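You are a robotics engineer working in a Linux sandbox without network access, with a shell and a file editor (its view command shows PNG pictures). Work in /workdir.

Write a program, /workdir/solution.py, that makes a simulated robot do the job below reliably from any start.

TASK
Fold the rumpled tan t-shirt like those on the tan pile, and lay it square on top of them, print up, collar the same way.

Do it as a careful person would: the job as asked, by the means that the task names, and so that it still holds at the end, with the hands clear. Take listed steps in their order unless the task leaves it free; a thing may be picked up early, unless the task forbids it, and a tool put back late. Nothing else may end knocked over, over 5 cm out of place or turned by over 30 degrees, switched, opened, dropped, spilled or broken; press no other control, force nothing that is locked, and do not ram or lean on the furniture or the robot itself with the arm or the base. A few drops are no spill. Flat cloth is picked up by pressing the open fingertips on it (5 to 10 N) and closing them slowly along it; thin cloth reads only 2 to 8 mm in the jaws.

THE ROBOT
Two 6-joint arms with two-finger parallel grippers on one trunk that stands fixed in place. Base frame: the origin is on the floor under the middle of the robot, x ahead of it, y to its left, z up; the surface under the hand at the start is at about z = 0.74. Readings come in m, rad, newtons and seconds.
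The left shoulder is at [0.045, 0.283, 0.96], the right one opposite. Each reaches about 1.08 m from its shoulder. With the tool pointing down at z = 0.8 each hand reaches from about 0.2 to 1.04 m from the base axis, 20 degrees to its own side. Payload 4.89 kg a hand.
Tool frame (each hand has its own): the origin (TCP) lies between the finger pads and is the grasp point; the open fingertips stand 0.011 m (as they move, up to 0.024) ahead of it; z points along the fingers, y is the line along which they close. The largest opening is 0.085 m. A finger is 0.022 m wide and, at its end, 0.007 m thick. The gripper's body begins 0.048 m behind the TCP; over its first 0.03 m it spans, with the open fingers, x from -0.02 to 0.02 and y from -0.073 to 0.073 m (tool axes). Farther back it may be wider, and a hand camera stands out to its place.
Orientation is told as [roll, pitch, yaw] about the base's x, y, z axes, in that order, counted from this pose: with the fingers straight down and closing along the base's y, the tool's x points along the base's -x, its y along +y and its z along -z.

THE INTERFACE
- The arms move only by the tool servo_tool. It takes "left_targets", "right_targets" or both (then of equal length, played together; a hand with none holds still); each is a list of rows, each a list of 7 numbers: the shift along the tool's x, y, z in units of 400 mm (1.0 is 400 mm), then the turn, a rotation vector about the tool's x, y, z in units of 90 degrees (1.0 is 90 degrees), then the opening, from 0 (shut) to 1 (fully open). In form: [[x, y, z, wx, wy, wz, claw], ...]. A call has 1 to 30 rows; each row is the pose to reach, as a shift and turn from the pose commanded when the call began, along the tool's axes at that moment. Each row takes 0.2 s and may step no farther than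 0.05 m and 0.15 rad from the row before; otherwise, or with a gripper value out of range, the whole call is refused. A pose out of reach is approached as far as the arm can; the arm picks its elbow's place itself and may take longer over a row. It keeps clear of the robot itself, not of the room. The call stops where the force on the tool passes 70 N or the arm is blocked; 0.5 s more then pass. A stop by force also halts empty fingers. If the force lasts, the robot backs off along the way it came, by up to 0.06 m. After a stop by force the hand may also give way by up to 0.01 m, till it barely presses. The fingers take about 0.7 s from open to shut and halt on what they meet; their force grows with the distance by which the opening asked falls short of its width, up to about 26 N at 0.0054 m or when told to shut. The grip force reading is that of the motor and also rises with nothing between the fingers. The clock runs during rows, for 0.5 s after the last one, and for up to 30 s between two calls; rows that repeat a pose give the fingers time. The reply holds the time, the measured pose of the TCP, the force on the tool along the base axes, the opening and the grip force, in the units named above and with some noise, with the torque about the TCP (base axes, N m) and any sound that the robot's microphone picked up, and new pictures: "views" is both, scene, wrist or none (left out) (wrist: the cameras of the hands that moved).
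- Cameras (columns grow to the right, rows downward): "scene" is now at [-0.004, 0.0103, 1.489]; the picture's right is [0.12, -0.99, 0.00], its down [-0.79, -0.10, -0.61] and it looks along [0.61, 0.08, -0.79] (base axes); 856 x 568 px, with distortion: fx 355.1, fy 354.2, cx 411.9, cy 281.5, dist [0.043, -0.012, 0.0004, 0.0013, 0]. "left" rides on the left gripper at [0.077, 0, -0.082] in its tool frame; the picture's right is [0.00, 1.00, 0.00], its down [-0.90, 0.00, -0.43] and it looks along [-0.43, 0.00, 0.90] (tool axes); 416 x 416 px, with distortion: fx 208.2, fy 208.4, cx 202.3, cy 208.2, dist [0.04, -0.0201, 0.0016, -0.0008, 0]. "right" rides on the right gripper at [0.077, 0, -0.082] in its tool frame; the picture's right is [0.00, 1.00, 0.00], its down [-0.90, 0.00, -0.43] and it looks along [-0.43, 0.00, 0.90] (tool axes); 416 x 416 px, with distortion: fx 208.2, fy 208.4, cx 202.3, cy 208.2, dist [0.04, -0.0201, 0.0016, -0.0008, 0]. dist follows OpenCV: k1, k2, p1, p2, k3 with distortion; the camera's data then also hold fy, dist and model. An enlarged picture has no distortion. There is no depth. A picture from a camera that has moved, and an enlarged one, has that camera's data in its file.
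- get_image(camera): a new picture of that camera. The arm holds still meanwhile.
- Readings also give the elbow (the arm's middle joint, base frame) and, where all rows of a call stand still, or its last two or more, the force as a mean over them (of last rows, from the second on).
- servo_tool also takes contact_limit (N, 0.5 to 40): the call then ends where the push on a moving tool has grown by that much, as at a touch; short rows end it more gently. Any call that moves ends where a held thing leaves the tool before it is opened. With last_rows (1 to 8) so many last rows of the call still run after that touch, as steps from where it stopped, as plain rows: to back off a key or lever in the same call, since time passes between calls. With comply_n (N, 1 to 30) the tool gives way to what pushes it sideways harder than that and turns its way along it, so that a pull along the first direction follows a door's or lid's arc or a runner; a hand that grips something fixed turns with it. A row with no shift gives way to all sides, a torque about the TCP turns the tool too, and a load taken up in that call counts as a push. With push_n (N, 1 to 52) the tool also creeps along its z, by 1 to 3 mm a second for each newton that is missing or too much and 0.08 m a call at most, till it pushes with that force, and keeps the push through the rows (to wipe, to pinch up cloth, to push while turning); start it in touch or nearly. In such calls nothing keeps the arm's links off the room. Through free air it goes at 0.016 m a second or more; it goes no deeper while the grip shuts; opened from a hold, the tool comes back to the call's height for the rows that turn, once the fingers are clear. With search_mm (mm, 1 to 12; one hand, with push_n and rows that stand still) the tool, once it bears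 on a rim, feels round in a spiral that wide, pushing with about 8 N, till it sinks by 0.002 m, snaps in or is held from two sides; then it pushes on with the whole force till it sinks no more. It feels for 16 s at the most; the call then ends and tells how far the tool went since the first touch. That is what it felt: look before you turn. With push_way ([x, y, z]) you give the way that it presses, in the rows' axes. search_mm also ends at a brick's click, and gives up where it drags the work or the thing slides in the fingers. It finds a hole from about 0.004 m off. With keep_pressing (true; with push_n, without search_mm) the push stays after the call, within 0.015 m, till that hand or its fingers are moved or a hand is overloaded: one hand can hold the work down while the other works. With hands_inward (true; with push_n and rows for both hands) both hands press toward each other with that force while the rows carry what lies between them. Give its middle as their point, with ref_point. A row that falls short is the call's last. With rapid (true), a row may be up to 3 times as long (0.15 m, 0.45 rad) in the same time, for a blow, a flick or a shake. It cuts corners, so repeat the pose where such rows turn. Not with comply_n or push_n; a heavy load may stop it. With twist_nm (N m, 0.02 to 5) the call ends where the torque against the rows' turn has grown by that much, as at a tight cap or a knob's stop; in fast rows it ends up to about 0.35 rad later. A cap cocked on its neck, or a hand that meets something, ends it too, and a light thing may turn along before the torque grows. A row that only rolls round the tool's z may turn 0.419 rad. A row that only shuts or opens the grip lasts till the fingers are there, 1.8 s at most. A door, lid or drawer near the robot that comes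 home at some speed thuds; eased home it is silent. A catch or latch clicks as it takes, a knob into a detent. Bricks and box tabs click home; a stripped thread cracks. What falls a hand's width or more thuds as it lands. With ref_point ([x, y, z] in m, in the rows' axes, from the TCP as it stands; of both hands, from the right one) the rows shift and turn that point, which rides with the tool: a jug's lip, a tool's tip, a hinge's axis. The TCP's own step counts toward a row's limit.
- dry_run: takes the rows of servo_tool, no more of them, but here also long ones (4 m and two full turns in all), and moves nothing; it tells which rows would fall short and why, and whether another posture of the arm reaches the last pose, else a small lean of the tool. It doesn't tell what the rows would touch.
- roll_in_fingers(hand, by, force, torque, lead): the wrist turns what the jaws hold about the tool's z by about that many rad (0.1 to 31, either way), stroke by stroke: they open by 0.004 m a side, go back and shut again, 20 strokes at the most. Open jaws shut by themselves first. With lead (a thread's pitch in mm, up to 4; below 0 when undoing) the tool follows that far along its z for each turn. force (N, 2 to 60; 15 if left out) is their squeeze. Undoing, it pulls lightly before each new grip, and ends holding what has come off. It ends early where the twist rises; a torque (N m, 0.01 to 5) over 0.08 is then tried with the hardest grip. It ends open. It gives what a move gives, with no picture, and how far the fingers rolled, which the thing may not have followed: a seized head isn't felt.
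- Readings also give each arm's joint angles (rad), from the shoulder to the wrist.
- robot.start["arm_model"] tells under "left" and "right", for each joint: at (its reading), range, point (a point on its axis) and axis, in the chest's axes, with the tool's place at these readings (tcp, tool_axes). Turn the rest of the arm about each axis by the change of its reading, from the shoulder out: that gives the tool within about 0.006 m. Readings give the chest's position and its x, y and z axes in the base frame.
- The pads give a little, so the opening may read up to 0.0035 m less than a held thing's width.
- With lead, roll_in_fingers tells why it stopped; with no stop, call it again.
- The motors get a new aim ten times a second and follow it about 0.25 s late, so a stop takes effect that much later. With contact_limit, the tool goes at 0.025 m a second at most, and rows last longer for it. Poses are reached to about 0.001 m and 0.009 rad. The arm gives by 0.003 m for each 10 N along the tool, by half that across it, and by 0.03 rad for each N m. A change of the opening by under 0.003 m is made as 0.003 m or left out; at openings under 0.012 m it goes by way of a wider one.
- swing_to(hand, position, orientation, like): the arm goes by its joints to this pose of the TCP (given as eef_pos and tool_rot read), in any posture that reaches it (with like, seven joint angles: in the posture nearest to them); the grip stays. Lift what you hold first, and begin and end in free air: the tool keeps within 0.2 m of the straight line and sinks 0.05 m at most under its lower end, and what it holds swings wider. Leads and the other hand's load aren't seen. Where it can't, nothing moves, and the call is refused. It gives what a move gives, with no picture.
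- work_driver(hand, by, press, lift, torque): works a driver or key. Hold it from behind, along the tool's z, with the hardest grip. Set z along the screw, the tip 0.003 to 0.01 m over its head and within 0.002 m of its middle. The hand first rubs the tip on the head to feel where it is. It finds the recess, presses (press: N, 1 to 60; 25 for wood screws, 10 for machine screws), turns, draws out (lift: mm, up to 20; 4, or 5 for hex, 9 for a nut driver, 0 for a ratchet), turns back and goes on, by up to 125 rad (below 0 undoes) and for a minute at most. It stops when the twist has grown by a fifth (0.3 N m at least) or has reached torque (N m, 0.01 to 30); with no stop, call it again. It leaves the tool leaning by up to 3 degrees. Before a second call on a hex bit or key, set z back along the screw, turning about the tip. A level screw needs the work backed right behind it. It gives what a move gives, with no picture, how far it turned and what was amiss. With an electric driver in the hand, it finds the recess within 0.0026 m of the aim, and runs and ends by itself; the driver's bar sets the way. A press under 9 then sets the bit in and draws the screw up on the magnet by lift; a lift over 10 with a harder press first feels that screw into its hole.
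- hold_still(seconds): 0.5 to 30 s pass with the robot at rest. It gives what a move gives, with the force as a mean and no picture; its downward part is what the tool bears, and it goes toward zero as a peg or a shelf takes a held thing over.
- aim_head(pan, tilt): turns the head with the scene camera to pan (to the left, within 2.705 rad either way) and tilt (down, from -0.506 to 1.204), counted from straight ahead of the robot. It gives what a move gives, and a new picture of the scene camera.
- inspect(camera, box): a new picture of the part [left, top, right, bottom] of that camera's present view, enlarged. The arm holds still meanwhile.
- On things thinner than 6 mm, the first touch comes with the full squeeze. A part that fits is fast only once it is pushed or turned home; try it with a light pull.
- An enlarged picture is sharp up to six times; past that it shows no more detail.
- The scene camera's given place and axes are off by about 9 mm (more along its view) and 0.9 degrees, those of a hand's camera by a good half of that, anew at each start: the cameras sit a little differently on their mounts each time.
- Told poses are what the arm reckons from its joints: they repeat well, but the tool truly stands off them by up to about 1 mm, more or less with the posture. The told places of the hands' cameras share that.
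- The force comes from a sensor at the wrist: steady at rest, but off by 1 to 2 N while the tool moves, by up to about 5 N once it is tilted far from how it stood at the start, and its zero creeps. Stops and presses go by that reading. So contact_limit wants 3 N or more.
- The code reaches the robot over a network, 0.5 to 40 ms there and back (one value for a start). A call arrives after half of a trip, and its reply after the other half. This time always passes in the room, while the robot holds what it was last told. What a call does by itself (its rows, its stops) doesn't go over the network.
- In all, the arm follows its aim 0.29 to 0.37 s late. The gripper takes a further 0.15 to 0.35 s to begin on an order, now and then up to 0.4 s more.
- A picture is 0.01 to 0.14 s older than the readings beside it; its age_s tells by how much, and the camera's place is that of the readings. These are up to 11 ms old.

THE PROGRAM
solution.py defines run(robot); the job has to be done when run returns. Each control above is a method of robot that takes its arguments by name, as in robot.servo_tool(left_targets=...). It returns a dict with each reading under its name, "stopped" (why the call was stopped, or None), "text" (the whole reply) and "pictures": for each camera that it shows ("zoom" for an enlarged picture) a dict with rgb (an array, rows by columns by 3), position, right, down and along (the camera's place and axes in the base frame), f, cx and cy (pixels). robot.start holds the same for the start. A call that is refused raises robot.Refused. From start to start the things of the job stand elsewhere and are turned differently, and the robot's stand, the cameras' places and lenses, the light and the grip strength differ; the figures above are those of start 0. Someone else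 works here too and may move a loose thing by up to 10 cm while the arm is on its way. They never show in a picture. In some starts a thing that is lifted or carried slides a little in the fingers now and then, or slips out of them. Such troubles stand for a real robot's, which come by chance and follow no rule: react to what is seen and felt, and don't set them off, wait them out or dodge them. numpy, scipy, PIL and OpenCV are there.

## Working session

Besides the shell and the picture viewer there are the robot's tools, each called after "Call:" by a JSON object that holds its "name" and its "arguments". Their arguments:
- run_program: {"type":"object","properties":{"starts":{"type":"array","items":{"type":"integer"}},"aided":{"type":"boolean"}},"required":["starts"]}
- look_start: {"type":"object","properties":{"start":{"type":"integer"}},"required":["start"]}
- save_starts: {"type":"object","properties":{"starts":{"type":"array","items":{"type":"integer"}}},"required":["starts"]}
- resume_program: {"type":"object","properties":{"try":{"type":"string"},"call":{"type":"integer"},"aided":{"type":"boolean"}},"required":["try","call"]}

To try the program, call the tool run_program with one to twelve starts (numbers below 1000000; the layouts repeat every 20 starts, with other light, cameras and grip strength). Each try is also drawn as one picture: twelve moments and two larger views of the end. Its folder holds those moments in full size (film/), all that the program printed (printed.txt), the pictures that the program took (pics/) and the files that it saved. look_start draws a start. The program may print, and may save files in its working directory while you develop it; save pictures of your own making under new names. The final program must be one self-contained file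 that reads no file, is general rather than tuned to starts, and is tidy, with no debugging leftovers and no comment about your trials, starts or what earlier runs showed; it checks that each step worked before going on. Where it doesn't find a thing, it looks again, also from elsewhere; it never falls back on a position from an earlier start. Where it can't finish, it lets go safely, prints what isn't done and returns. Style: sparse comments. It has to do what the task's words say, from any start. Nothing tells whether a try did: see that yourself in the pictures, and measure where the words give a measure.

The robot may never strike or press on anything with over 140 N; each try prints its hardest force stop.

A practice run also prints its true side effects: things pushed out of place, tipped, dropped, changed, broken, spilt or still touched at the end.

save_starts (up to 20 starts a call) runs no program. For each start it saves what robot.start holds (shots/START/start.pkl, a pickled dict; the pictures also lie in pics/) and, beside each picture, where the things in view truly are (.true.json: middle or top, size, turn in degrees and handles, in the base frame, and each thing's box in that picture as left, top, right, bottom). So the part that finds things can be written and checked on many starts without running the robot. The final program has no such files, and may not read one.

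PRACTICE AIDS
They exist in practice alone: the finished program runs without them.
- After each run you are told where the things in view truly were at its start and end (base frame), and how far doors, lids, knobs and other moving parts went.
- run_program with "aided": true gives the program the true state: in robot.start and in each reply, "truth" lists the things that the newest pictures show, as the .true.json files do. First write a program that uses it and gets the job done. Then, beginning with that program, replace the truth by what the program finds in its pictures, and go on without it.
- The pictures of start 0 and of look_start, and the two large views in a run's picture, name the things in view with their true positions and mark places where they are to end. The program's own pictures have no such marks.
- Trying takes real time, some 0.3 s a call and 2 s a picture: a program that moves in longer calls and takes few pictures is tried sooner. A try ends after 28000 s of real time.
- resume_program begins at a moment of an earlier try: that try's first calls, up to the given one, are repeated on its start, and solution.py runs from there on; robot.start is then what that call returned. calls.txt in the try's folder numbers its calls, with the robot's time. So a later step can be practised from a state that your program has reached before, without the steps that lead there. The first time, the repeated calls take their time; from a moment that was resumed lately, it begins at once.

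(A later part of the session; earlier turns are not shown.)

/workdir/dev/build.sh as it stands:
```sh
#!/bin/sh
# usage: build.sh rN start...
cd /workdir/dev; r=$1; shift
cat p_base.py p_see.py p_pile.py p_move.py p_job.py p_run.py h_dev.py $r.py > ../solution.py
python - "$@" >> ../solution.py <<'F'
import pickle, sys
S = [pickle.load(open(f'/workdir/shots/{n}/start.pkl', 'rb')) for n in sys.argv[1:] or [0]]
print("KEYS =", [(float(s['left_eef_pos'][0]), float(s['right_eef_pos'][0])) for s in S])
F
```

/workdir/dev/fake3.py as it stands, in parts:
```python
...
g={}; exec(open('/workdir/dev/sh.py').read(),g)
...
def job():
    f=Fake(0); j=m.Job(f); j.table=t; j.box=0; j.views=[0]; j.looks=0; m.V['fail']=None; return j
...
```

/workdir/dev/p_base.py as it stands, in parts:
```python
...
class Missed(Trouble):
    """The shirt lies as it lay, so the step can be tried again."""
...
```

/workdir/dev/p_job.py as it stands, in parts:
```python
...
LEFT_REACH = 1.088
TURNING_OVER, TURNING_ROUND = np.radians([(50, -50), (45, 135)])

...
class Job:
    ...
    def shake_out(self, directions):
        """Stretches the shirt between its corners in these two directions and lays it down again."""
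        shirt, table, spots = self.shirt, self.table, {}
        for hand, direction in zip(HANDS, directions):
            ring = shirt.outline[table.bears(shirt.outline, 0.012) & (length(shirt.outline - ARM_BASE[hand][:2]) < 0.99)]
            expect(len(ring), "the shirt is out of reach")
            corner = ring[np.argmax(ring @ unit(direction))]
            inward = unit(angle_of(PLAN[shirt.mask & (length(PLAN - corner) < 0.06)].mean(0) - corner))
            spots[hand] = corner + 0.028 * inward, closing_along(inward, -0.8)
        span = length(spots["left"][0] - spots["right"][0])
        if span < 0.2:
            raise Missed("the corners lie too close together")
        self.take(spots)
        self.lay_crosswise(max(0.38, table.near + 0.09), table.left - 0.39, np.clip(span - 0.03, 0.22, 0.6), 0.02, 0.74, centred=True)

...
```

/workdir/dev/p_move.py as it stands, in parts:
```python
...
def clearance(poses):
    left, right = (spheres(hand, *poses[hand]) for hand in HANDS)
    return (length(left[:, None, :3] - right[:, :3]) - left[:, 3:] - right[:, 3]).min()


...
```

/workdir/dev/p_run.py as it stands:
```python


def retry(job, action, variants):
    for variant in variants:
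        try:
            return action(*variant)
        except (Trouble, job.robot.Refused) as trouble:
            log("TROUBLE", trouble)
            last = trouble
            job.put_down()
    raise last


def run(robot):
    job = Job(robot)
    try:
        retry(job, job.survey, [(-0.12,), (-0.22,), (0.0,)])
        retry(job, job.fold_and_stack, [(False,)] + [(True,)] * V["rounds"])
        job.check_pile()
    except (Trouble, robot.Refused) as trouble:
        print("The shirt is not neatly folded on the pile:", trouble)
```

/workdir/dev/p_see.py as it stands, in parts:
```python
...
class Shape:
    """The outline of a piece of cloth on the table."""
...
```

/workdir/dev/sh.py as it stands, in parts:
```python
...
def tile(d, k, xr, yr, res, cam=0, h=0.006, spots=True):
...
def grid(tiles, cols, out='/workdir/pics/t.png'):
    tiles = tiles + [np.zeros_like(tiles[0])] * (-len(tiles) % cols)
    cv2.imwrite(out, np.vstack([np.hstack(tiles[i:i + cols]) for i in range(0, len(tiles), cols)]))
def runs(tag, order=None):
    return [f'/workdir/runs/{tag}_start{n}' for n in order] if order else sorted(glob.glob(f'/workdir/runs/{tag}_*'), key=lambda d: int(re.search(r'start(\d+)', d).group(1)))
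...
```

```bash
cd /workdir; cat dev/h_dev.py dev/fake3.py; cat dev/sh.py; cat dev/fake2.py
```

```text
# ---- dev harness ----
import pickle, time, traceback
V = {}
T0 = time.time()


def log(*a):
    with open("log.txt", "a") as f:
        print(*a, file=f)


class Spy:
    def __init__(self, robot):
        self.robot, self.start, self.Refused, self.n, self.last = robot, robot.start, robot.Refused, 0, robot.start

    def __getattr__(self, name):
        def call(**k):
            stack = [f.name for f in traceback.extract_stack()[:-1] if f.name not in ("play", "run", "<module>", "call", "carry")][-4:]
            if name == "servo_tool" and "views" not in k and stack[-1] == "move" and stack[-2] in FILM:
                k["views"] = "scene"
            r = self.last = getattr(self.robot, name)(**k)
            self.n += 1
            if name == "servo_tool":
                log(f"{self.n} {'/'.join(stack[-3:])} t={r['time_s']:.1f} real={time.time()-T0:.0f}", *[
                    f"| {h[0]} {np.round(r[h+'_eef_pos'], 3).tolist()} F={r[h+'_ft_force']} o={r[h+'_opening']*1000:.1f} g={r[h+'_grip_force']}" for h in HANDS], r["stopped"] or "", *[l for l in r.get("text", "").splitlines() if "short" in l or "reach" in l or "clear" in l][:2])
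            return r
        return call


FILM = ("spread", "lay_crosswise", "fold_side", "fold_in_half", "stack")
plain_look, plain_take = Job.look, Job.take


def dump(self):
    self.looks = getattr(self, "looks", -1) + 1
    pickle.dump({"views": [(v.camera, dict(v.picture)) for v in self.views], "mounts": self.mounts}, open(f"look_{self.looks}.pkl", "wb"))
    log(f"LOOK {self.looks} after call {self.robot.n}")


def look(self, *a, how=plain_look, **k):
    try:
        return how(self, *a, **k)
    finally:
        dump(self)


plain_print = Pile.find_print


def find_print(self, views, guesses, *a, **k):
    if len(guesses) > 1:
        dump(V["job"])
    return plain_print(self, views, guesses, *a, **k)


Pile.find_print = find_print


def note(self, name, *a):
    self.notes = getattr(self, "notes", 0) + 1
    pickle.dump({"views": [(v.camera, dict(v.picture)) for v in self.views], "mounts": self.mounts, "truth": self.robot.last.get("truth")}, open(f"look_{name}{self.notes}.pkl", "wb"))
    log("NOTE", name, *a, [t["own_corners"][:2] for t in self.robot.last.get("truth", []) if t["name"] == "tan t-shirt"])


Job.note = note


def take(self, spots, *a, **k):
    log(f"SPOTS {self.looks}", [[*np.round(xy, 4).tolist(), round(float(angle_of(axes[:, 1])), 2)] for xy, axes in spots.values()])
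    return plain_take(self, spots, *a, **k)


plain_fit = fit_mounts


def fit_mounts(views):
    pickle.dump([(v.camera, dict(v.picture)) for v in views], open("survey.pkl", "wb"))
    return plain_fit(views)


plain_init, plain_check, plain_find = Job.__init__, Job.check_pile, Job.find_pile


def init(self, robot):
    x = robot.start["left_eef_pos"][0], robot.start["right_eef_pos"][0]
    n = min(range(len(KEYS)), key=lambda i: abs(KEYS[i][0] - x[0]) + abs(KEYS[i][1] - x[1]))
    V.update({k: v[n % len(v)] if isinstance(v, tuple) else v for k, v in OPTIONS.items()})
    log(V)
    V["job"] = self
    plain_init(self, Spy(robot))


def check(self):
    try:
        plain_check(self)
    finally:
        pile = self.pile
        middle = pile.corners().mean(0)
        self.views = self.views[:1] + self.hand_views(["right"])
        for xy, yaw in (((0.0, 0.32), -QUARTER), ((0.27, 0.12), np.pi + 0.4)):
            tip, axes = camera_over(middle + xy, 0.24, yaw)
            self.arms.travel({"right": (tip, turned(axes, flat(unit(yaw + QUARTER)), -0.6))}, views="wrist")
            self.views += self.hand_views(["right"])
        pickle.dump({"views": [(v.camera, dict(v.picture)) for v in self.views], "mounts": self.mounts}, open("look_end.pkl", "wb"))


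def find(self, views):
    plain_find(self, views)
    p = self.pile
    log("PILE", p.height, p.width, p.length, p.frame.origin, p.frame.heading, "TABLE", self.table.near, self.table.far, self.table.left)


Job.look, Job.take, Job.__init__, Job.check_pile, Job.find_pile = look, take, init, check, find



plain_attempt = Job.attempt


def attempt(self, step, laid):
    log("STEP", step.__name__, "next look", getattr(self, "looks", -1) + 1)
    if V.get("fail") == step.__name__:
        V["fail"] = None
        raise Trouble("injected")
    return plain_attempt(self, step, laid)


plain_carry = Job.carry


def carry(self, *keys, **options):
    names = [f.name for f in traceback.extract_stack()]
    fail = V.get("fail")
    if isinstance(fail, list) and fail[0] in names:
        fail[1] -= 1
        if fail[1] == 0:
            V["fail"] = None
            for hand in fail[2:]:
                for claw in (0.03, 0):
                    self.arms.play([{hand: self.arms.pose(hand)}], [claw])
            raise Trouble("injected drop")
    return plain_carry(self, *keys, **options)


Job.attempt, Job.carry = attempt, carry
plain_shake = Job.shake_out


def shake(self, nth):
    log("SHAKE", np.degrees(nth).round(), "area", round(self.shirt.area, 2))
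    self.shakes = getattr(self, "shakes", 0) + 1
    expect(self.shakes <= 7, "enough shaken")
    return plain_shake(self, nth)


Job.shake_out = shake
src=open('/workdir/dev/fake2.py').read(); exec(src[:src.index('os.makedirs')])
os.makedirs('/tmp/fake', exist_ok=True); os.chdir('/tmp/fake')
g={}; exec(open('/workdir/dev/sh.py').read(),g)
d='/workdir/runs/019_start122'; t=m.Table(m.View('scene',g['views'](d,0)[0].picture,np.zeros(6))); t0=g['table_of'](d); t.__dict__.update(t0.__dict__); m.drift=lambda *a: np.zeros(2)
def job():
    f=Fake(0); j=m.Job(f); j.table=t; j.box=0; j.views=[0]; j.looks=0; m.V['fail']=None; return j
for x,y,h in ((.65,-.35,-90),(.62,-.33,-73),(.75,-.25,-50),(.55,-.3,-105),(.53,.27,90),(.62,.3,105),(.8,.2,50),(.88,0,0),(.7,.05,-20)):
    j=job(); c=m.Frame((x,y),np.radians(h)); j.shirt=shape(c,FULL,FULL); print('spread',x,y,h)
    try: j.spread(c,None)
    except m.Trouble as e: print(e)
for r,k,dirs in (('133',3,m.TURNING_ROUND),('135',3,m.TURNING_ROUND),('133',5,m.TURNING_OVER),('135',8,m.TURNING_OVER),('128',6,m.TURNING_OVER),('128',1,None),('135',2,None),('135',5,None)):
    j=job(); j.shirt=m.Shape(g['shape_of']('/workdir/runs/023_start'+r,k).mask); print('shake',r,k)
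    try: j.shake_out(dirs if dirs is not None else (j.shirt.ends(),j.shirt.ends()-np.pi))
    except m.Trouble as e: print(e)
import sys, glob, os, re, pickle, ast
exec(open('/workdir/dev/p_base.py').read() + open('/workdir/dev/p_see.py').read())
OFF = {5: (.05, -.05), 9: (.05, -.05), 6: (.05, 0), 10: (0, .05), 11: (0, -.05), 12: (.1, .1), 18: (.1, .05), 19: (.1, 0), 7: (.1, 0), 14: (.1, .05)}
def views(d, k):
    L = pickle.load(open(f'{d}/look_{k}.pkl', 'rb'))
    return [View(c, p, L['mounts'][c]) for c, p in L['views']]
def tile(d, k, xr, yr, res, cam=0, h=0.006, spots=True):
    n = int(re.search(r'start(\d+)', d).group(1)) % 20; off = np.array(OFF.get(n, (0, 0)))
    X, Y = np.meshgrid(xr[1] - res * np.arange(round((xr[1] - xr[0]) / res)), yr[1] - res * np.arange(round((yr[1] - yr[0]) / res)), indexing='ij')
    cells = (np.dstack([X, Y]) + off).astype('f4')
    if not os.path.exists(f'{d}/look_{k}.pkl'): return np.zeros(X.shape + (3,), 'u1')
    im = views(d, k)[cam].plan(h, cells)[0][..., ::-1].astype('f4')
    im = np.clip(im * min(2, 200 / np.percentile(im[..., 1], 90)), 0, 255).astype('u1')
    px = lambda p: tuple(((np.array([xr[1], yr[1]]) + off - p) / res)[::-1].round().astype(int).tolist())
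    for line in open(d + '/log.txt') if spots else ():
        if line.startswith(f'SPOTS {k} '):
            for x, y, a in ast.literal_eval(line.split(' ', 2)[2]):
                cv2.line(im, px(vec(x, y) - .0175 * unit(a)), px(vec(x, y) + .0175 * unit(a)), (0, 0, 255), 1)
    if yr[0] < -.6 and h > .02:
        cv2.rectangle(im, px(off + (.516 + .186, -.563 + .143)), px(off + (.516 - .186, -.563 - .143)), (255, 255, 0), 1)
    cv2.putText(im, f"{os.path.basename(d).replace('_start', ' ')} #{k}", (4, im.shape[0] - 5), 0, .5, (255, 255, 255))
    return im
def grid(tiles, cols, out='/workdir/pics/t.png'):
    tiles = tiles + [np.zeros_like(tiles[0])] * (-len(tiles) % cols)
    cv2.imwrite(out, np.vstack([np.hstack(tiles[i:i + cols]) for i in range(0, len(tiles), cols)]))
def runs(tag, order=None):
    return [f'/workdir/runs/{tag}_start{n}' for n in order] if order else sorted(glob.glob(f'/workdir/runs/{tag}_*'), key=lambda d: int(re.search(r'start(\d+)', d).group(1)))
ORDER = [0, 1, 2, 3, 4, 8, 13, 15, 5, 12, 19, 10]
def table_of(d):
    L = pickle.load(open(f'{d}/look_0.pkl', 'rb'))
    S = [View(c, p, L['mounts'][c]) for c, p in pickle.load(open(f'{d}/survey.pkl', 'rb'))]
    t = Table(S[0]); t.cloth(S, .02); return t
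def off_of(d): return np.array(OFF.get(int(re.search(r'start(\d+)', d).group(1)) % 20, (0, 0)))
def shape_of(d, k, t=None, h=.003):
    t = t or table_of(d); o = off_of(d)
    pile = polygon(o + [(.3, -.74), (.73, -.74), (.73, -.395), (.3, -.395)])
    return Shape(patches(t.cloth(views(d, k), h) & ~pile, .02)[0])
def variants(d): return ast.literal_eval(open(d + '/log.txt').readline())
import json
from PIL import Image
def pic(f):
    j=json.load(open(f[:-4]+'.json')); j['rgb']=np.array(Image.open(f).convert('RGB'))
    return {k:(np.array(v) if isinstance(v,list) else v) for k,v in j.items()}
import sys, pickle, os, numpy as np, importlib.util, types
sys.path.insert(0, '/workdir/dev')
from scipy.spatial.transform import Rotation as Rot
import kin
spec = importlib.util.spec_from_file_location('sol', '/workdir/solution.py'); m = importlib.util.module_from_spec(spec); spec.loader.exec_module(m)
OFF = {5: (.05, -.05), 9: (.05, -.05), 6: (.05, 0), 10: (0, .05), 11: (0, -.05), 12: (.1, .1), 18: (.1, .05), 19: (.1, 0), 7: (.1, 0)}
STEPS = ('spread', 'turn_over', 'fold_side', 'fold_in_half', 'stack')
VERB = '-v' in sys.argv
class Fake:
    Refused = RuntimeError
    def __init__(self, n):
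        self.start = pickle.load(open(f'/workdir/shots/{n}/start.pkl', 'rb')); self.s = dict(self.start); self.n = 0
        self.P = {h: (np.array(self.s[h+'_eef_pos']), kin.ori()) for h in kin.HANDS}; self.q6 = {}
    def servo_tool(self, **k):
        self.n += 1; rows = {}; self.s = dict(self.s)
        for h in kin.HANDS:
            t = k.get(h + '_targets')
            if t:
                p, R = self.P[h]; rows[h] = [(p + R @ np.array(r[:3]) * .4, R @ Rot.from_rotvec(np.array(r[3:6]) * np.pi / 2).as_matrix()) for r in t]
                for a, b in zip([(p, R)] + rows[h], rows[h]):
                    if np.linalg.norm(a[0]-b[0]) > .0485 or Rot.from_matrix(a[1].T @ b[1]).magnitude() > .14: print('  STEP', self.n, h, np.linalg.norm(a[0]-b[0]), Rot.from_matrix(a[1].T @ b[1]).magnitude())
                n = len(t); self.s[h+'_opening'] = max(t[-1][6] * .085, .004)
        worst = (9,); st = q6 = 0; q5 = 9; lean = 0; mn = 9
        for i in range(n):
            for h in rows: self.P[h] = rows[h][i]
            L = {h: kin.links(h, *self.P[h]) for h in kin.HANDS}
            worst = min(worst, kin.clear(L['left'][0], L['right'][0]) + (i,)); st = max(st, *[L[h][1] for h in L]); q6 = max(q6, *[abs(L[h][2]) for h in L])
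            mn = min(mn, *[L[h][1] for h in L]); q5 = min(q5, *[np.sin(L[h][3]) for h in L])
        import traceback
        where = '/'.join([f.name for f in traceback.extract_stack() if f.name not in ('play', 'run', '<module>', 'call', 'servo_tool', 'move', 'travel', 'wrapped', 'carry')][-2:])
        if VERB or worst[0] < 0.04 or st > 0.806 or q6 > 2.85 or q5 < .4 or mn < .16: print(f'  {self.n} {where} n={n} clear {worst[0]:.3f} {worst[1:]} st {mn:.3f}..{st:.3f} q6 {q6:.2f} sinq5 {q5:.2f}', *[f'{self.P[h][0].round(2)} {np.degrees(np.arccos(min(1,-self.P[h][1][2,2]))):.0f}' for h in kin.HANDS])
        self.s['time_s'] += n * .2 + .5
        for h in kin.HANDS:
            p, R = self.P[h]
            self.s[h+'_ft_force'] = [0, 0, k.get('push_n', 0)]; self.s[h+'_grip_force'] = 20 if self.n % 3 else 5
            self.s[h+'_eef_pos'] = list(p); self.s[h+'_tool_rot'] = list(Rot.from_matrix(R @ kin.DOWN).as_euler('xyz'))
        if 'tauten' in where:
            self.pull = getattr(self, 'pull', 0) + .35; self.s['right_ft_force'] = [0, self.pull**2, 0]
        return self.s
    def aim_head(self, **k): return self.s
    def inspect(self, **k): return {'pictures': {'zoom': self.start['pictures']['scene']}}
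TOP = [(0, .018), (.04, .014), (.06, .009), (.079, 0), (.088, .01), (.098, .019), (.125, .032), (.14, .037)]
FULL = TOP + [(.205, .07), (.36, .19), (.29, .3), (.235, .27), (.235, .688)]
def shape(frame, left, right):
    u, v = np.array(left + [(-a, b) for a, b in right[::-1]]).T
    return m.Shape(m.polygon(frame.xy(u, v)))
os.makedirs('/tmp/fake', exist_ok=True); os.chdir('/tmp/fake')
import json
for n in map(int, [a for a in sys.argv[1:] if a != '-v']):
    d = np.array(OFF.get(n, (0, 0))); print('start', n, d)
    t = [t for t in json.load(open(f'/workdir/shots/{n}/pics/000_scene.true.json'))['things'] if t['name'] == 'tan t-shirt'][0]
    a, c = np.array(t['own_corners'][2:4]); yaw = np.arctan2(-(c - a)[0], (c - a)[1]) - 0.045
    table = types.SimpleNamespace(near=.27+d[0], far=.977+d[0], left=.437+d[1], right=-.762+d[1], cloth=lambda v, *a, **k: state['shape'].mask & (len(v) > 2), bears=lambda p, *a: np.ones(len(p), bool), tone=lambda v, h: (state["shape"].mask * 0., state['shape'].mask | True))
    if not hasattr(m, 'P0'): m.P0 = m.Pile
    pile = object.__new__(m.P0); pile.__dict__.update(height=.034, width=.287, length=.357, frame=m.Frame(d + (.689, -.56), 0.015), view=None)
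    m.Pile = lambda *a: pile; m.drift = lambda *a: np.zeros(2); pile.find_print = lambda *a, **k: state['print']
    state = {'shape': shape(m.Frame(np.array(t['neck'][:2]) + .017 * m.unit(yaw), yaw), FULL[:-1] + [(.2, .35)], FULL[:-1] + [(.2, .35)])}
    m.fit_mounts = lambda views: {c: np.zeros(6) for c in m.CAMERAS}; m.Table = lambda v: table
    def find_pile(self, *a): self.pile = self.measure_pile(d + (.516, -.563), None)
    m.Job.find_pile = find_pile
    if not hasattr(m, 'orig'): m.orig = {k: getattr(m.Job, k) for k in STEPS}
    S = TOP[:-1] + [(.132, .035), (.132, .688)]; Q = S[:-1] + [(.135, .37)]
    for name, (l, r) in zip(STEPS, ((FULL, FULL), (FULL, S), (S, S), (Q, Q))):
        def wrapped(self, *a, name=name, l=l, r=r):
            f = m.orig[name](self, *a); state['shape'] = shape(f, l, r); state['print'] = name == 'fold_in_half'; return f
        setattr(m.Job, name, wrapped)
    if not hasattr(m, 'dn'): m.dn = m.Job.draw_nearer
    def dn(self, frame, size):
        m.dn(self, frame, size); state['shape'] = shape(m.Frame(frame.xy(0, .135), frame.heading), Q, Q)
    m.Job.draw_nearer = dn
    f = Fake(n); m.run(f); os.system('grep -E "TROUBLE|MISSED" log.txt; grep REACH log.txt | tail -1; rm log.txt'); print('  time', round(f.s['time_s']), 'calls', f.n)
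```

```bash
cd /workdir; python - <<'F'
import re
p='dev/p_job.py'; s=open(p).read()
s=s.replace("np.radians([(50, -50), (45, 135)])","np.radians([(50, -50), (-160, -50)])")
open(p,'w').write(s)
p='dev/p_move.py'; s=open(p).read()
s=s.replace('''"the shirt is out of reach")
        self.opening = opening
''','''"the shirt is out of reach")
        if clearance(poses) < 0:
            raise Missed("the arms would meet")
        self.opening = opening
''')
open(p,'w').write(s)
F
dev/build.sh r16 0; python dev/fake3.py 2>&1 | cut -c1-200; python dev/fake2.py 0 5 12 19 2>&1 | cut -c1-200
```

```text
spread 0.65 -0.35 -90
spread 0.62 -0.33 -73
spread 0.75 -0.25 -50
spread 0.55 -0.3 -105
spread 0.53 0.27 90
spread 0.62 0.3 105
spread 0.8 0.2 50
spread 0.88 0 0
spread 0.7 0.05 -20
shake 133 3
  5 shake_out/lay_crosswise n=23 clear 0.000 (4, 4, 5) st 0.520..0.796 q6 1.82 sinq5 0.99 [0.88 0.18 1.29] 31 [ 0.87 -0.1   1.29] 36
shake 135 3
the arms would meet
shake 133 5
shake 135 8
shake 128 6
shake 128 1
shake 135 2
shake 135 5
REACH [np.float64(0.185), np.float64(0.792)] [np.float64(0.0), np.float64(0.27)]
REACH [np.float64(0.214), np.float64(0.794)] [np.float64(0.0), np.float64(0.08)]
MISSED the far corner is out of reach
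REACH [np.float64(0.256), np.float64(0.794)] [np.float64(0.0), np.float64(0.37)]
MISSED the far corner is out of reach
REACH [np.float64(0.308), np.float64(0.786)] [np.float64(0.0), np.float64(0.0)]
start 0 [0 0]
  53 stack/take_all_layers n=5 clear 0.029 (6, 6, 4) st 0.221..0.766 q6 2.12 sinq5 0.95 [0.44 0.22 0.85] 8 [0.59 0.21 0.85] 18
The shirt is not neatly folded on the pile: the shirt is not on the pile
  time 158 calls 63
start 5 [ 0.05 -0.05]
  53 stack/take_all_layers n=5 clear 0.022 (6, 6, 4) st 0.248..0.768 q6 2.10 sinq5 0.99 [0.44 0.17 0.85] 8 [0.59 0.17 0.85] 9
  54 attempt/stack n=30 clear 0.036 (6, 6, 0) st 0.346..0.800 q6 2.26 sinq5 0.67 [ 0.35 -0.51  1.12] 53 [ 0.34 -0.72  1.12] 0
  56 attempt/stack n=16 clear 0.115 (4, 0, 0) st 0.448..0.810 q6 2.52 sinq5 0.69 [ 0.62 -0.49  0.81] 61 [ 0.63 -0.71  0.82] 40
  57 grip/stay n=1 clear 0.169 (6, 6, 0) st 0.494..0.810 q6 2.52 sinq5 0.77 [ 0.62 -0.49  0.81] 61 [ 0.63 -0.71  0.82] 40
The shirt is not neatly folded on the pile: the shirt is not on the pile
  time 163 calls 66
start 12 [0.1 0.1]
  11 attempt/spread n=25 clear 0.026 (1, 6, 21) st 0.544..0.797 q6 2.73 sinq5 0.84 [0.63 0.5  1.46] 34 [0.36 0.33 1.48] 59
  12 attempt/spread n=24 clear 0.029 (1, 6, 2) st 0.527..0.796 q6 2.70 sinq5 0.85 [ 0.93 -0.06  0.78] 24 [ 0.68 -0.23  0.78] 11
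  45 attempt/fold_in_half n=25 clear 0.037 (4, 5, 14) st 0.333..0.796 q6 1.90 sinq5 0.99 [0.68 0.45 0.78] 14 [0.46 0.45 0.78] 14
  63 stack/take_all_layers n=5 clear 0.033 (6, 6, 4) st 0.289..0.767 q6 2.04 sinq5 0.92 [0.49 0.19 0.85] 8 [0.64 0.18 0.85] 24
The shirt is not neatly folded on the pile: the shirt is not on the pile
  time 183 calls 72
start 19 [0.1 0. ]
  62 stack/take_all_layers n=5 clear 0.022 (6, 6, 4) st 0.338..0.764 q6 2.00 sinq5 1.00 [0.49 0.09 0.85] 8 [0.64 0.09 0.85] 8
  63 attempt/stack n=30 clear 0.035 (4, 4, 0) st 0.436..0.799 q6 2.37 sinq5 0.68 [ 0.4  -0.46  1.12] 50 [ 0.39 -0.67  1.12] 0
  64 attempt/stack n=16 clear 0.121 (6, 6, 1) st 0.454..0.808 q6 2.57 sinq5 0.69 [ 0.68 -0.45  0.81] 61 [ 0.69 -0.67  0.82] 40
  65 grip/stay n=1 clear 0.168 (6, 6, 0) st 0.515..0.808 q6 2.57 sinq5 0.77 [ 0.68 -0.45  0.81] 61 [ 0.69 -0.67  0.82] 40
The shirt is not neatly folded on the pile: the shirt is not on the pile
  time 179 calls 71
```

```bash
cd /workdir; cat > dev/fake4.py <<'F'
src=open('/workdir/dev/fake3.py').read(); exec(src[:src.index('for x,y,h in')])
for r,k in (('133',3),('135',3)):
  for dirs in ((-160,-50),(-135,-45),(180,-70),(45,135),(70,180)):
    for sw in (0,.3,-.3):
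        j=job(); j.shirt=m.Shape(g['shape_of']('/workdir/runs/023_start'+r,k).mask); print('shake',r,k,dirs,sw)
        try: j.shake_out(np.radians(dirs)+sw)
        except m.Trouble as e: print('   ',e)
g['grid']([g['tile']('/workdir/runs/023_start'+r,3,(.25,1.0),(-.8,.45),.0025) for r in ('133','135')],2)
F
python dev/fake4.py 2>&1 | cut -c1-150
```

```text
shake 133 3 (-160, -50) 0
  5 shake_out/lay_crosswise n=23 clear 0.000 (4, 4, 5) st 0.520..0.796 q6 1.82 sinq5 0.99 [0.88 0.18 1.29] 31 [ 0.87 -0.1   1.29] 36
shake 133 3 (-160, -50) 0.3
  1 approach/hover n=18 clear 0.034 (4, 0, 17) st 0.482..0.700 q6 2.32 sinq5 1.00 [ 0.38 -0.31  0.83] 0 [ 0.76 -0.23  0.83] 0
  2 pinch/press n=5 clear 0.038 (4, 0, 0) st 0.614..0.698 q6 2.32 sinq5 1.00 [ 0.38 -0.31  0.77] 0 [ 0.76 -0.23  0.77] 0
  5 shake_out/lay_crosswise n=24 clear 0.023 (5, 2, 2) st 0.619..0.795 q6 2.32 sinq5 0.99 [0.88 0.23 1.29] 29 [ 0.88 -0.14  1.29] 33
shake 133 3 (-160, -50) -0.3
  5 shake_out/lay_crosswise n=23 clear 0.006 (4, 4, 4) st 0.520..0.796 q6 1.82 sinq5 0.99 [0.88 0.18 1.29] 31 [ 0.87 -0.1   1.29] 36
shake 133 3 (-135, -45) 0
  1 approach/hover n=19 clear 0.028 (5, 2, 18) st 0.484..0.718 q6 2.42 sinq5 1.00 [ 0.39 -0.33  0.83] 0 [ 0.75 -0.24  0.83] 0
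  2 pinch/press n=5 clear 0.034 (5, 2, 0) st 0.600..0.716 q6 2.42 sinq5 1.00 [ 0.39 -0.33  0.77] 0 [ 0.75 -0.24  0.77] 0
  5 shake_out/lay_crosswise n=24 clear 0.010 (4, 4, 7) st 0.604..0.796 q6 2.42 sinq5 0.99 [0.88 0.22 1.29] 30 [ 0.88 -0.13  1.29] 33
shake 133 3 (-135, -45) 0.3
    the arms would meet
shake 133 3 (-135, -45) -0.3
  5 shake_out/lay_crosswise n=23 clear -0.008 (4, 4, 5) st 0.520..0.797 q6 1.82 sinq5 0.99 [0.88 0.18 1.29] 31 [ 0.87 -0.09  1.29] 36
shake 133 3 (180, -70) 0
  5 shake_out/lay_crosswise n=23 clear 0.007 (4, 4, 4) st 0.520..0.796 q6 1.82 sinq5 0.99 [0.88 0.18 1.29] 31 [ 0.87 -0.1   1.29] 36
shake 133 3 (180, -70) 0.3
  5 shake_out/lay_crosswise n=23 clear 0.002 (4, 4, 4) st 0.520..0.796 q6 1.82 sinq5 0.99 [0.88 0.18 1.29] 31 [ 0.87 -0.1   1.29] 36
shake 133 3 (180, -70) -0.3
shake 133 3 (45, 135) 0
    the arms would meet
shake 133 3 (45, 135) 0.3
    the arms would meet
shake 133 3 (45, 135) -0.3
    the arms would meet
shake 133 3 (70, 180) 0
shake 133 3 (70, 180) 0.3
shake 133 3 (70, 180) -0.3
    the arms would meet
shake 135 3 (-160, -50) 0
    the arms would meet
shake 135 3 (-160, -50) 0.3
    the arms would meet
shake 135 3 (-160, -50) -0.3
    the corners lie too close together
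shake 135 3 (-135, -45) 0
    the arms would meet
shake 135 3 (-135, -45) 0.3
    the arms would meet
shake 135 3 (-135, -45) -0.3
    the arms would meet
shake 135 3 (180, -70) 0
shake 135 3 (180, -70) 0.3
    the arms would meet
shake 135 3 (180, -70) -0.3
shake 135 3 (45, 135) 0
    the arms would meet
shake 135 3 (45, 135) 0.3
  1 approach/hover n=16 clear 0.042 (4, 4, 12) st 0.488..0.604 q6 2.92 sinq5 1.00 [0.72 0.17 0.83] 0 [0.38 0.21 0.83] 0
  2 pinch/press n=5 clear 0.068 (0, 5, 0) st 0.592..0.602 q6 2.92 sinq5 1.00 [0.72 0.17 0.77] 0 [0.38 0.21 0.77] 0
  3 press/stay n=3 clear 0.079 (0, 5, 0) st 0.592..0.595 q6 2.92 sinq5 1.00 [0.72 0.17 0.77] 0 [0.38 0.21 0.77] 0
  4 grip/stay n=1 clear 0.079 (0, 5, 0) st 0.592..0.595 q6 2.92 sinq5 1.00 [0.72 0.17 0.77] 0 [0.38 0.21 0.77] 0
  5 shake_out/lay_crosswise n=21 clear 0.024 (4, 4, 5) st 0.580..0.797 q6 2.92 sinq5 0.99 [0.88 0.2  1.29] 30 [ 0.87 -0.12  1.29] 34
shake 135 3 (45, 135) -0.3
    the arms would meet
shake 135 3 (70, 180) 0
    the corners lie too close together
shake 135 3 (70, 180) 0.3
shake 135 3 (70, 180) -0.3
    the arms would meet
```

View /workdir/pics/t.png

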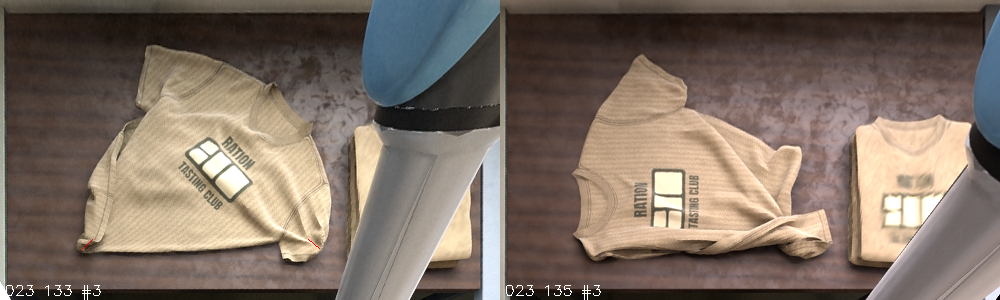

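Call:
{"name": "save_starts", "arguments": {"starts": [185]}}

```text
shots/185: start.pkl, pics/000_scene.true.json, pics/000_right.true.json, pics/000_left.true.json
```

```bash
cd /workdir; sed -i 's/(-160, -50)/(180, -70)/' dev/p_job.py; grep -n "TURNING_OVER, " dev/p_job.py
```

```text
10:TURNING_OVER, TURNING_ROUND = np.radians([(50, -50), (180, -70)])
```

```bash
cd /workdir; dev/build.sh r16 185 49 47 119 53 54 55 56 57 58 86 90; python -c "import solution"; tail -3 solution.py | cut -c1-200
```

```text
               fail=(None,) * 4 + (["spread", 2, "right"], ["spread", 2, "left"], ["lay_crosswise", 2, "left"], ["lay_crosswise", 2, "right"],
                                   "fold_side", "fold_in_half", "stack", ["stack", 3, "right"]))
KEYS = [(0.5965, 0.635), (0.5497, 0.6549), (0.5323, 0.52), (0.5844, 0.6301), (0.6412, 0.6124), (0.6866, 0.667), (0.614, 0.5139), (0.6036, 0.6171), (0.5311, 0.5147), (0.5694, 0.6075), (0.6183, 0.6742),
```

Call:
{"name": "run_program", "arguments": {"starts": [185,49,47,119,53,54,55,56,57,58,86,90]}}

```text
start 185: the program ran to its end; ended at 198 s after 81 calls; force stops 0; side effects: none; picture: runs/025_start185/film.png
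truly, at the start (base frame, m): tan t-shirt middle [0.582, -0.065, 0.751], its own corners (two of the hem, then the upper outer ends) [[0.659, -0.091, 0.764], [0.417, 0.006, 0.763], [0.697, -0.348, 0.741], [0.471, 0.219, 0.741]], the middle of its top edge [0.774, 0.026, 0.742], 46% lying open; folded tan t-shirt middle [0.566, -0.613, 0.769], turned -89.0 degrees; folded tan t-shirt middle [0.572, -0.608, 0.749], turned -91.0 degrees
truly, at the end (base frame, m): tan t-shirt middle [0.535, -0.612, 0.793], its own corners (two of the hem, then the upper outer ends) [[0.681, -0.567, 0.781], [0.664, -0.626, 0.789], [0.487, -0.643, 0.791], [0.592, -0.624, 0.791]], the middle of its top edge [0.725, -0.617, 0.781], 27% lying open; folded tan t-shirt middle [0.566, -0.613, 0.769], turned -89.0 degrees; folded tan t-shirt middle [0.572, -0.608, 0.749], turned -91.0 degrees; stew carton middle [0.674, 0.609, 0.809], turned -91.0 degrees; heater sleeve middle [0.674, 0.656, 0.806], turned -91.0 degrees

start 49: the program ran to its end; ended at 215 s after 85 calls; force stops 0; side effects: none; picture: runs/025_start49/film.png
truly, at the start (base frame, m): tan t-shirt middle [0.613, -0.06, 0.751], its own corners (two of the hem, then the upper outer ends) [[0.68, -0.107, 0.764], [0.475, 0.054, 0.764], [0.644, -0.365, 0.741], [0.586, 0.243, 0.741]], the middle of its top edge [0.823, -0.027, 0.742], 46% lying open; folded tan t-shirt middle [0.566, -0.613, 0.769], turned -89.0 degrees; folded tan t-shirt middle [0.572, -0.608, 0.749], turned -91.0 degrees
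truly, at the end (base frame, m): tan t-shirt middle [0.542, -0.61, 0.792], its own corners (two of the hem, then the upper outer ends) [[0.672, -0.573, 0.794], [0.669, -0.669, 0.791], [0.519, -0.665, 0.801], [0.613, -0.638, 0.786]], the middle of its top edge [0.729, -0.614, 0.781], 30% lying open; folded tan t-shirt middle [0.566, -0.613, 0.769], turned -89.0 degrees; folded tan t-shirt middle [0.572, -0.608, 0.749], turned -91.0 degrees
The shirt is not neatly folded on the pile: the shirt does not lie square on the pile

start 47: the program ran to its end; ended at 260 s after 98 calls; force stops 0; side effects: none; picture: runs/025_start47/film.png
truly, at the start (base frame, m): tan t-shirt middle [0.661, 0.041, 0.751], its own corners (two of the hem, then the upper outer ends) [[0.722, -0.012, 0.764], [0.535, 0.17, 0.764], [0.66, -0.265, 0.741], [0.665, 0.345, 0.741]], the middle of its top edge [0.873, 0.053, 0.742], 46% lying open
truly, at the end (base frame, m): tan t-shirt middle [0.589, -0.567, 0.793], its own corners (two of the hem, then the upper outer ends) [[0.739, -0.537, 0.79], [0.722, -0.595, 0.791], [0.556, -0.572, 0.786], [0.637, -0.592, 0.806]], the middle of its top edge [0.77, -0.569, 0.781], 28% lying open; folded tan t-shirt middle [0.616, -0.563, 0.769], turned -89.0 degrees; folded tan t-shirt middle [0.622, -0.558, 0.749], turned -91.0 degrees

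start 119: the program ran to its end; ended at 239 s after 94 calls; force stops 0; side effects: none; picture: runs/025_start119/film.png
truly, at the start (base frame, m): tan t-shirt middle [0.669, 0.007, 0.751], its own corners (two of the hem, then the upper outer ends) [[0.736, -0.039, 0.764], [0.53, 0.121, 0.763], [0.702, -0.297, 0.741], [0.64, 0.31, 0.741]], the middle of its top edge [0.879, 0.042, 0.742], 46% lying open; folded tan t-shirt middle [0.616, -0.563, 0.769], turned -89.0 degrees; folded tan t-shirt middle [0.622, -0.558, 0.749], turned -91.0 degrees
truly, at the end (base frame, m): tan t-shirt middle [0.591, -0.568, 0.792], its own corners (two of the hem, then the upper outer ends) [[0.736, -0.528, 0.781], [0.711, -0.601, 0.795], [0.585, -0.559, 0.788], [0.657, -0.615, 0.797]], the middle of its top edge [0.776, -0.567, 0.781], 28% lying open; folded tan t-shirt middle [0.616, -0.563, 0.769], turned -89.0 degrees; folded tan t-shirt middle [0.622, -0.558, 0.749], turned -91.0 degrees

start 53: the program ran to its end; ended at 429 s after 179 calls; force stops 0; side effects: none; picture: runs/025_start53/film.png
truly, at the start (base frame, m): tan t-shirt middle [0.568, 0.01, 0.751], its own corners (two of the hem, then the upper outer ends) [[0.644, -0.018, 0.764], [0.404, 0.083, 0.763], [0.679, -0.276, 0.741], [0.461, 0.294, 0.741]], the middle of its top edge [0.761, 0.098, 0.742], 46% lying open; folded tan t-shirt middle [0.516, -0.563, 0.769], turned -89.0 degrees; stew carton middle [0.624, 0.659, 0.809], turned -91.0 degrees; folded tan t-shirt middle [0.522, -0.558, 0.749], turned -91.0 degrees
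truly, at the end (base frame, m): tan t-shirt middle [0.527, 0.014, 0.748], its own corners (two of the hem, then the upper outer ends) [[0.828, 0.269, 0.744], [0.814, -0.163, 0.742], [0.421, -0.259, 0.769], [0.388, 0.319, 0.768]], the middle of its top edge [0.497, -0.014, 0.746], 64% lying open
The shirt is not neatly folded on the pile: enough shaken

start 54: the program ran to its end; ended at 537 s after 209 calls; force stops 0; side effects: none; picture: runs/025_start54/film.png
truly, at the start (base frame, m): tan t-shirt middle [0.639, 0.075, 0.751], its own corners (two of the hem, then the upper outer ends) [[0.704, 0.026, 0.764], [0.504, 0.194, 0.763], [0.66, -0.23, 0.741], [0.621, 0.379, 0.741]], the middle of its top edge [0.849, 0.102, 0.742], 46% lying open; folded tan t-shirt middle [0.616, -0.513, 0.769], turned -89.0 degrees; folded tan t-shirt middle [0.622, -0.508, 0.749], turned -91.0 degrees; stew carton middle [0.724, 0.709, 0.809], turned -91.0 degrees
truly, at the end (base frame, m): tan t-shirt middle [0.631, 0.043, 0.747], its own corners (two of the hem, then the upper outer ends) [[0.85, 0.354, 0.742], [0.478, 0.41, 0.76], [0.673, -0.073, 0.749], [0.825, -0.119, 0.741]], the middle of its top edge [0.503, -0.211, 0.742], 71% lying open
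The shirt is not neatly folded on the pile: enough shaken

start 55: the program ran to its end; ended at 440 s after 169 calls; force stops 0; side effects: none; picture: runs/025_start55/film.png
truly, at the start (base frame, m): tan t-shirt middle [0.565, 0.028, 0.751], its own corners (two of the hem, then the upper outer ends) [[0.636, -0.013, 0.764], [0.417, 0.129, 0.763], [0.625, -0.273, 0.741], [0.51, 0.327, 0.741]], the middle of its top edge [0.771, 0.081, 0.742], 46% lying open; folded tan t-shirt middle [0.516, -0.563, 0.769], turned -89.0 degrees; folded tan t-shirt middle [0.522, -0.558, 0.749], turned -91.0 degrees
truly, at the end (base frame, m): tan t-shirt middle [0.558, 0.064, 0.752], its own corners (two of the hem, then the upper outer ends) [[0.819, -0.067, 0.742], [0.847, 0.29, 0.742], [0.397, 0.264, 0.764], [0.374, -0.169, 0.796]], the middle of its top edge [0.483, 0.041, 0.744], 58% lying open
The shirt is not neatly folded on the pile: enough shaken

start 56: the program ran to its end; ended at 576 s after 235 calls; force stops 0; side effects: none; picture: runs/025_start56/film.png
truly, at the start (base frame, m): tan t-shirt middle [0.556, 0.0, 0.751], its own corners (two of the hem, then the upper outer ends) [[0.618, -0.052, 0.764], [0.426, 0.125, 0.763], [0.562, -0.306, 0.741], [0.553, 0.304, 0.741]], the middle of its top edge [0.767, 0.017, 0.742], 46% lying open; folded tan t-shirt middle [0.516, -0.563, 0.769], turned -89.0 degrees; folded tan t-shirt middle [0.522, -0.558, 0.749], turned -91.0 degrees
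truly, at the end (base frame, m): tan t-shirt middle [0.557, 0.036, 0.749], its own corners (two of the hem, then the upper outer ends) [[0.827, 0.333, 0.742], [0.783, -0.032, 0.742], [0.42, -0.085, 0.752], [0.405, 0.297, 0.743]], the middle of its top edge [0.456, -0.075, 0.754], 60% lying open
The shirt is not neatly folded on the pile: enough shaken

start 57: the program ran to its end; ended at 415 s after 166 calls; force stops 0; side effects: none; picture: runs/025_start57/film.png
truly, at the start (base frame, m): tan t-shirt middle [0.564, -0.024, 0.751], its own corners (two of the hem, then the upper outer ends) [[0.628, -0.074, 0.764], [0.431, 0.097, 0.763], [0.58, -0.33, 0.741], [0.552, 0.28, 0.741]], the middle of its top edge [0.775, -0.001, 0.742], 46% lying open
truly, at the end (base frame, m): tan t-shirt middle [0.479, -0.559, 0.795], its own corners (two of the hem, then the upper outer ends) [[0.568, -0.582, 0.79], [0.605, -0.691, 0.781], [0.461, -0.576, 0.792], [0.482, -0.528, 0.789]], the middle of its top edge [0.662, -0.58, 0.781], 29% lying open; folded tan t-shirt middle [0.516, -0.563, 0.769], turned -89.0 degrees; folded tan t-shirt middle [0.522, -0.558, 0.749], turned -91.0 degrees; stew carton middle [0.624, 0.659, 0.809], turned -91.0 degrees
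The shirt is not neatly folded on the pile: the print does not lie like that of the pile

start 58: the program ran to its end; ended at 569 s after 229 calls; force stops 0; side effects: none; picture: runs/025_start58/film.png
truly, at the start (base frame, m): tan t-shirt middle [0.646, 0.019, 0.751], its own corners (two of the hem, then the upper outer ends) [[0.716, -0.022, 0.764], [0.498, 0.12, 0.763], [0.704, -0.282, 0.741], [0.592, 0.318, 0.741]], the middle of its top edge [0.852, 0.071, 0.742], 46% lying open; folded tan t-shirt middle [0.616, -0.513, 0.769], turned -89.0 degrees; folded tan t-shirt middle [0.622, -0.508, 0.749], turned -91.0 degrees; stew carton middle [0.724, 0.709, 0.809], turned -91.0 degrees
truly, at the end (base frame, m): tan t-shirt middle [0.65, 0.025, 0.749], its own corners (two of the hem, then the upper outer ends) [[0.448, 0.307, 0.742], [0.838, 0.298, 0.747], [0.837, -0.034, 0.741], [0.527, -0.134, 0.749]], the middle of its top edge [0.679, -0.238, 0.742], 74% lying open
The shirt is not neatly folded on the pile: enough shaken

start 86: the program ran to its end; ended at 793 s after 307 calls; force stops 0; side effects: none; picture: runs/025_start86/film.png
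truly, at the start (base frame, m): tan t-shirt middle [0.545, -0.041, 0.751], its own corners (two of the hem, then the upper outer ends) [[0.621, -0.069, 0.764], [0.381, 0.031, 0.763], [0.657, -0.326, 0.741], [0.437, 0.243, 0.741]], the middle of its top edge [0.738, 0.047, 0.742], 46% lying open; folded tan t-shirt middle [0.566, -0.563, 0.769], turned -89.0 degrees; folded tan t-shirt middle [0.572, -0.558, 0.749], turned -91.0 degrees
truly, at the end (base frame, m): tan t-shirt middle [0.531, -0.016, 0.747], its own corners (two of the hem, then the upper outer ends) [[0.551, 0.286, 0.76], [0.617, 0.265, 0.755], [0.823, -0.135, 0.747], [0.593, -0.22, 0.747]], the middle of its top edge [0.497, -0.319, 0.742], 60% lying open
The shirt is not neatly folded on the pile: the shirt does not lie flat

start 90: the program ran to its end; ended at 245 s after 90 calls; force stops 0; side effects: club tee is still touched; picture: runs/025_start90/film.png
truly, at the start (base frame, m): tan t-shirt middle [0.551, 0.04, 0.751], its own corners (two of the hem, then the upper outer ends) [[0.627, 0.01, 0.764], [0.389, 0.117, 0.763], [0.655, -0.249, 0.741], [0.452, 0.327, 0.741]], the middle of its top edge [0.747, 0.123, 0.742], 46% lying open; folded tan t-shirt middle [0.516, -0.513, 0.769], turned -89.0 degrees
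truly, at the end (base frame, m): tan t-shirt middle [0.314, 0.039, 0.768], its own corners (two of the hem, then the upper outer ends) [[0.363, 0.067, 0.774], [0.369, -0.015, 0.748], [0.292, -0.02, 0.678], [0.338, -0.001, 0.798]], the middle of its top edge [0.396, 0.07, 0.749], 12% lying open
The shirt is not neatly folded on the pile: an arm fell short of its aim
```

```bash
cd /workdir; for n in 185 49 47 119; do echo == $n; grep -E "^(\{|PILE|CHECK|SHORT|TROUBLE|MISSED|HELD)" runs/025_start$n/log.txt | cut -c1-170; done
python - <<'F'
exec(open('/workdir/dev/sh.py').read())
grid([tile(d,'end',(0.28,0.74),(-0.79,-0.34),0.0010,cam=1,h=.05) for d in runs('025',[185,49,47,119,57])],3)
F
```

```text
== 185
{'rounds': 4, 'clear': (0.026, 0.028), 'fail': None}
PILE 0.032 0.28678056597709656 0.3573327660560608 [ 0.73798527 -0.60539668] 0.02438557573882516 TABLE 0.32249999046325684 1.0245000123977661 0.3869999945163727
HELD (np.float64(0.09555628309339939), np.float64(0.10891651831886194)) (np.float64(-0.08859903189682893), np.float64(0.10505566337801095)) size 0.37200000000000066
SHORT [ 0.00604559 -0.00978046]
CHECK 0.064 0.2853178083896637 0.35583141446113586 [0.007 0.005 0.004 0.005] [0.01  0.011 0.009 0.008]
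== 49
{'rounds': 4, 'clear': (0.015, 0.028), 'fail': None}
PILE 0.032 0.29100513458251953 0.3592263162136078 [ 0.74188217 -0.60414014] 0.03507357356261309 TABLE 0.32100000977516174 1.0154999494552612 0.3840000033378601
HELD (np.float64(0.09865483096729016), np.float64(0.10019767310724542)) (np.float64(-0.09631921833743487), np.float64(0.09938316656961306)) size 0.37100000000000066
SHORT [ 0.00697094 -0.01107125]
CHECK 0.058 0.3104327619075775 0.3621307611465454 [-0.01   0.009  0.026  0.007] [ 0.01  -0.004 -0.002  0.013]
== 47
{'rounds': 4, 'clear': (0.026, 0.028), 'fail': None}
PILE 0.034 0.2845166027545929 0.355986624956131 [ 0.78792481 -0.55886505] 0.01817922446001763 TABLE 0.3734999895095825 1.0755000114440918 0.4334999918937683
MISSED the far corner is out of reach
HELD (np.float64(0.08714881838368627), np.float64(0.09867515866101911)) (np.float64(-0.09764624896857997), np.float64(0.09516735316484753)) size 0.3640000000000006
SHORT [ 0.00624501 -0.00880874]
CHECK 0.060000000000000005 0.28013163805007935 0.3574490547180176 [ 0.002 -0.002 -0.     0.004] [0.01  0.008 0.009 0.011]
== 119
{'rounds': 4, 'clear': (0.015, 0.028), 'fail': None}
PILE 0.032 0.28737515211105347 0.3596407473087311 [ 0.7907037  -0.55727708] 0.02082962942459421 TABLE 0.375 1.065000057220459 0.4334999918937683
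MISSED the far corner is out of reach
HELD (np.float64(0.08811225387713204), np.float64(0.10136870077148123)) (np.float64(-0.0910371103596012), np.float64(0.09958530809935721)) size 0.3730000000000006
SHORT [ 0.00574182 -0.00805729]
CHECK 0.066 0.28134286403656006 0.3592042028903961 [ 0.003 -0.003 -0.011 -0.005] [0.006 0.013 0.012 0.006]
```

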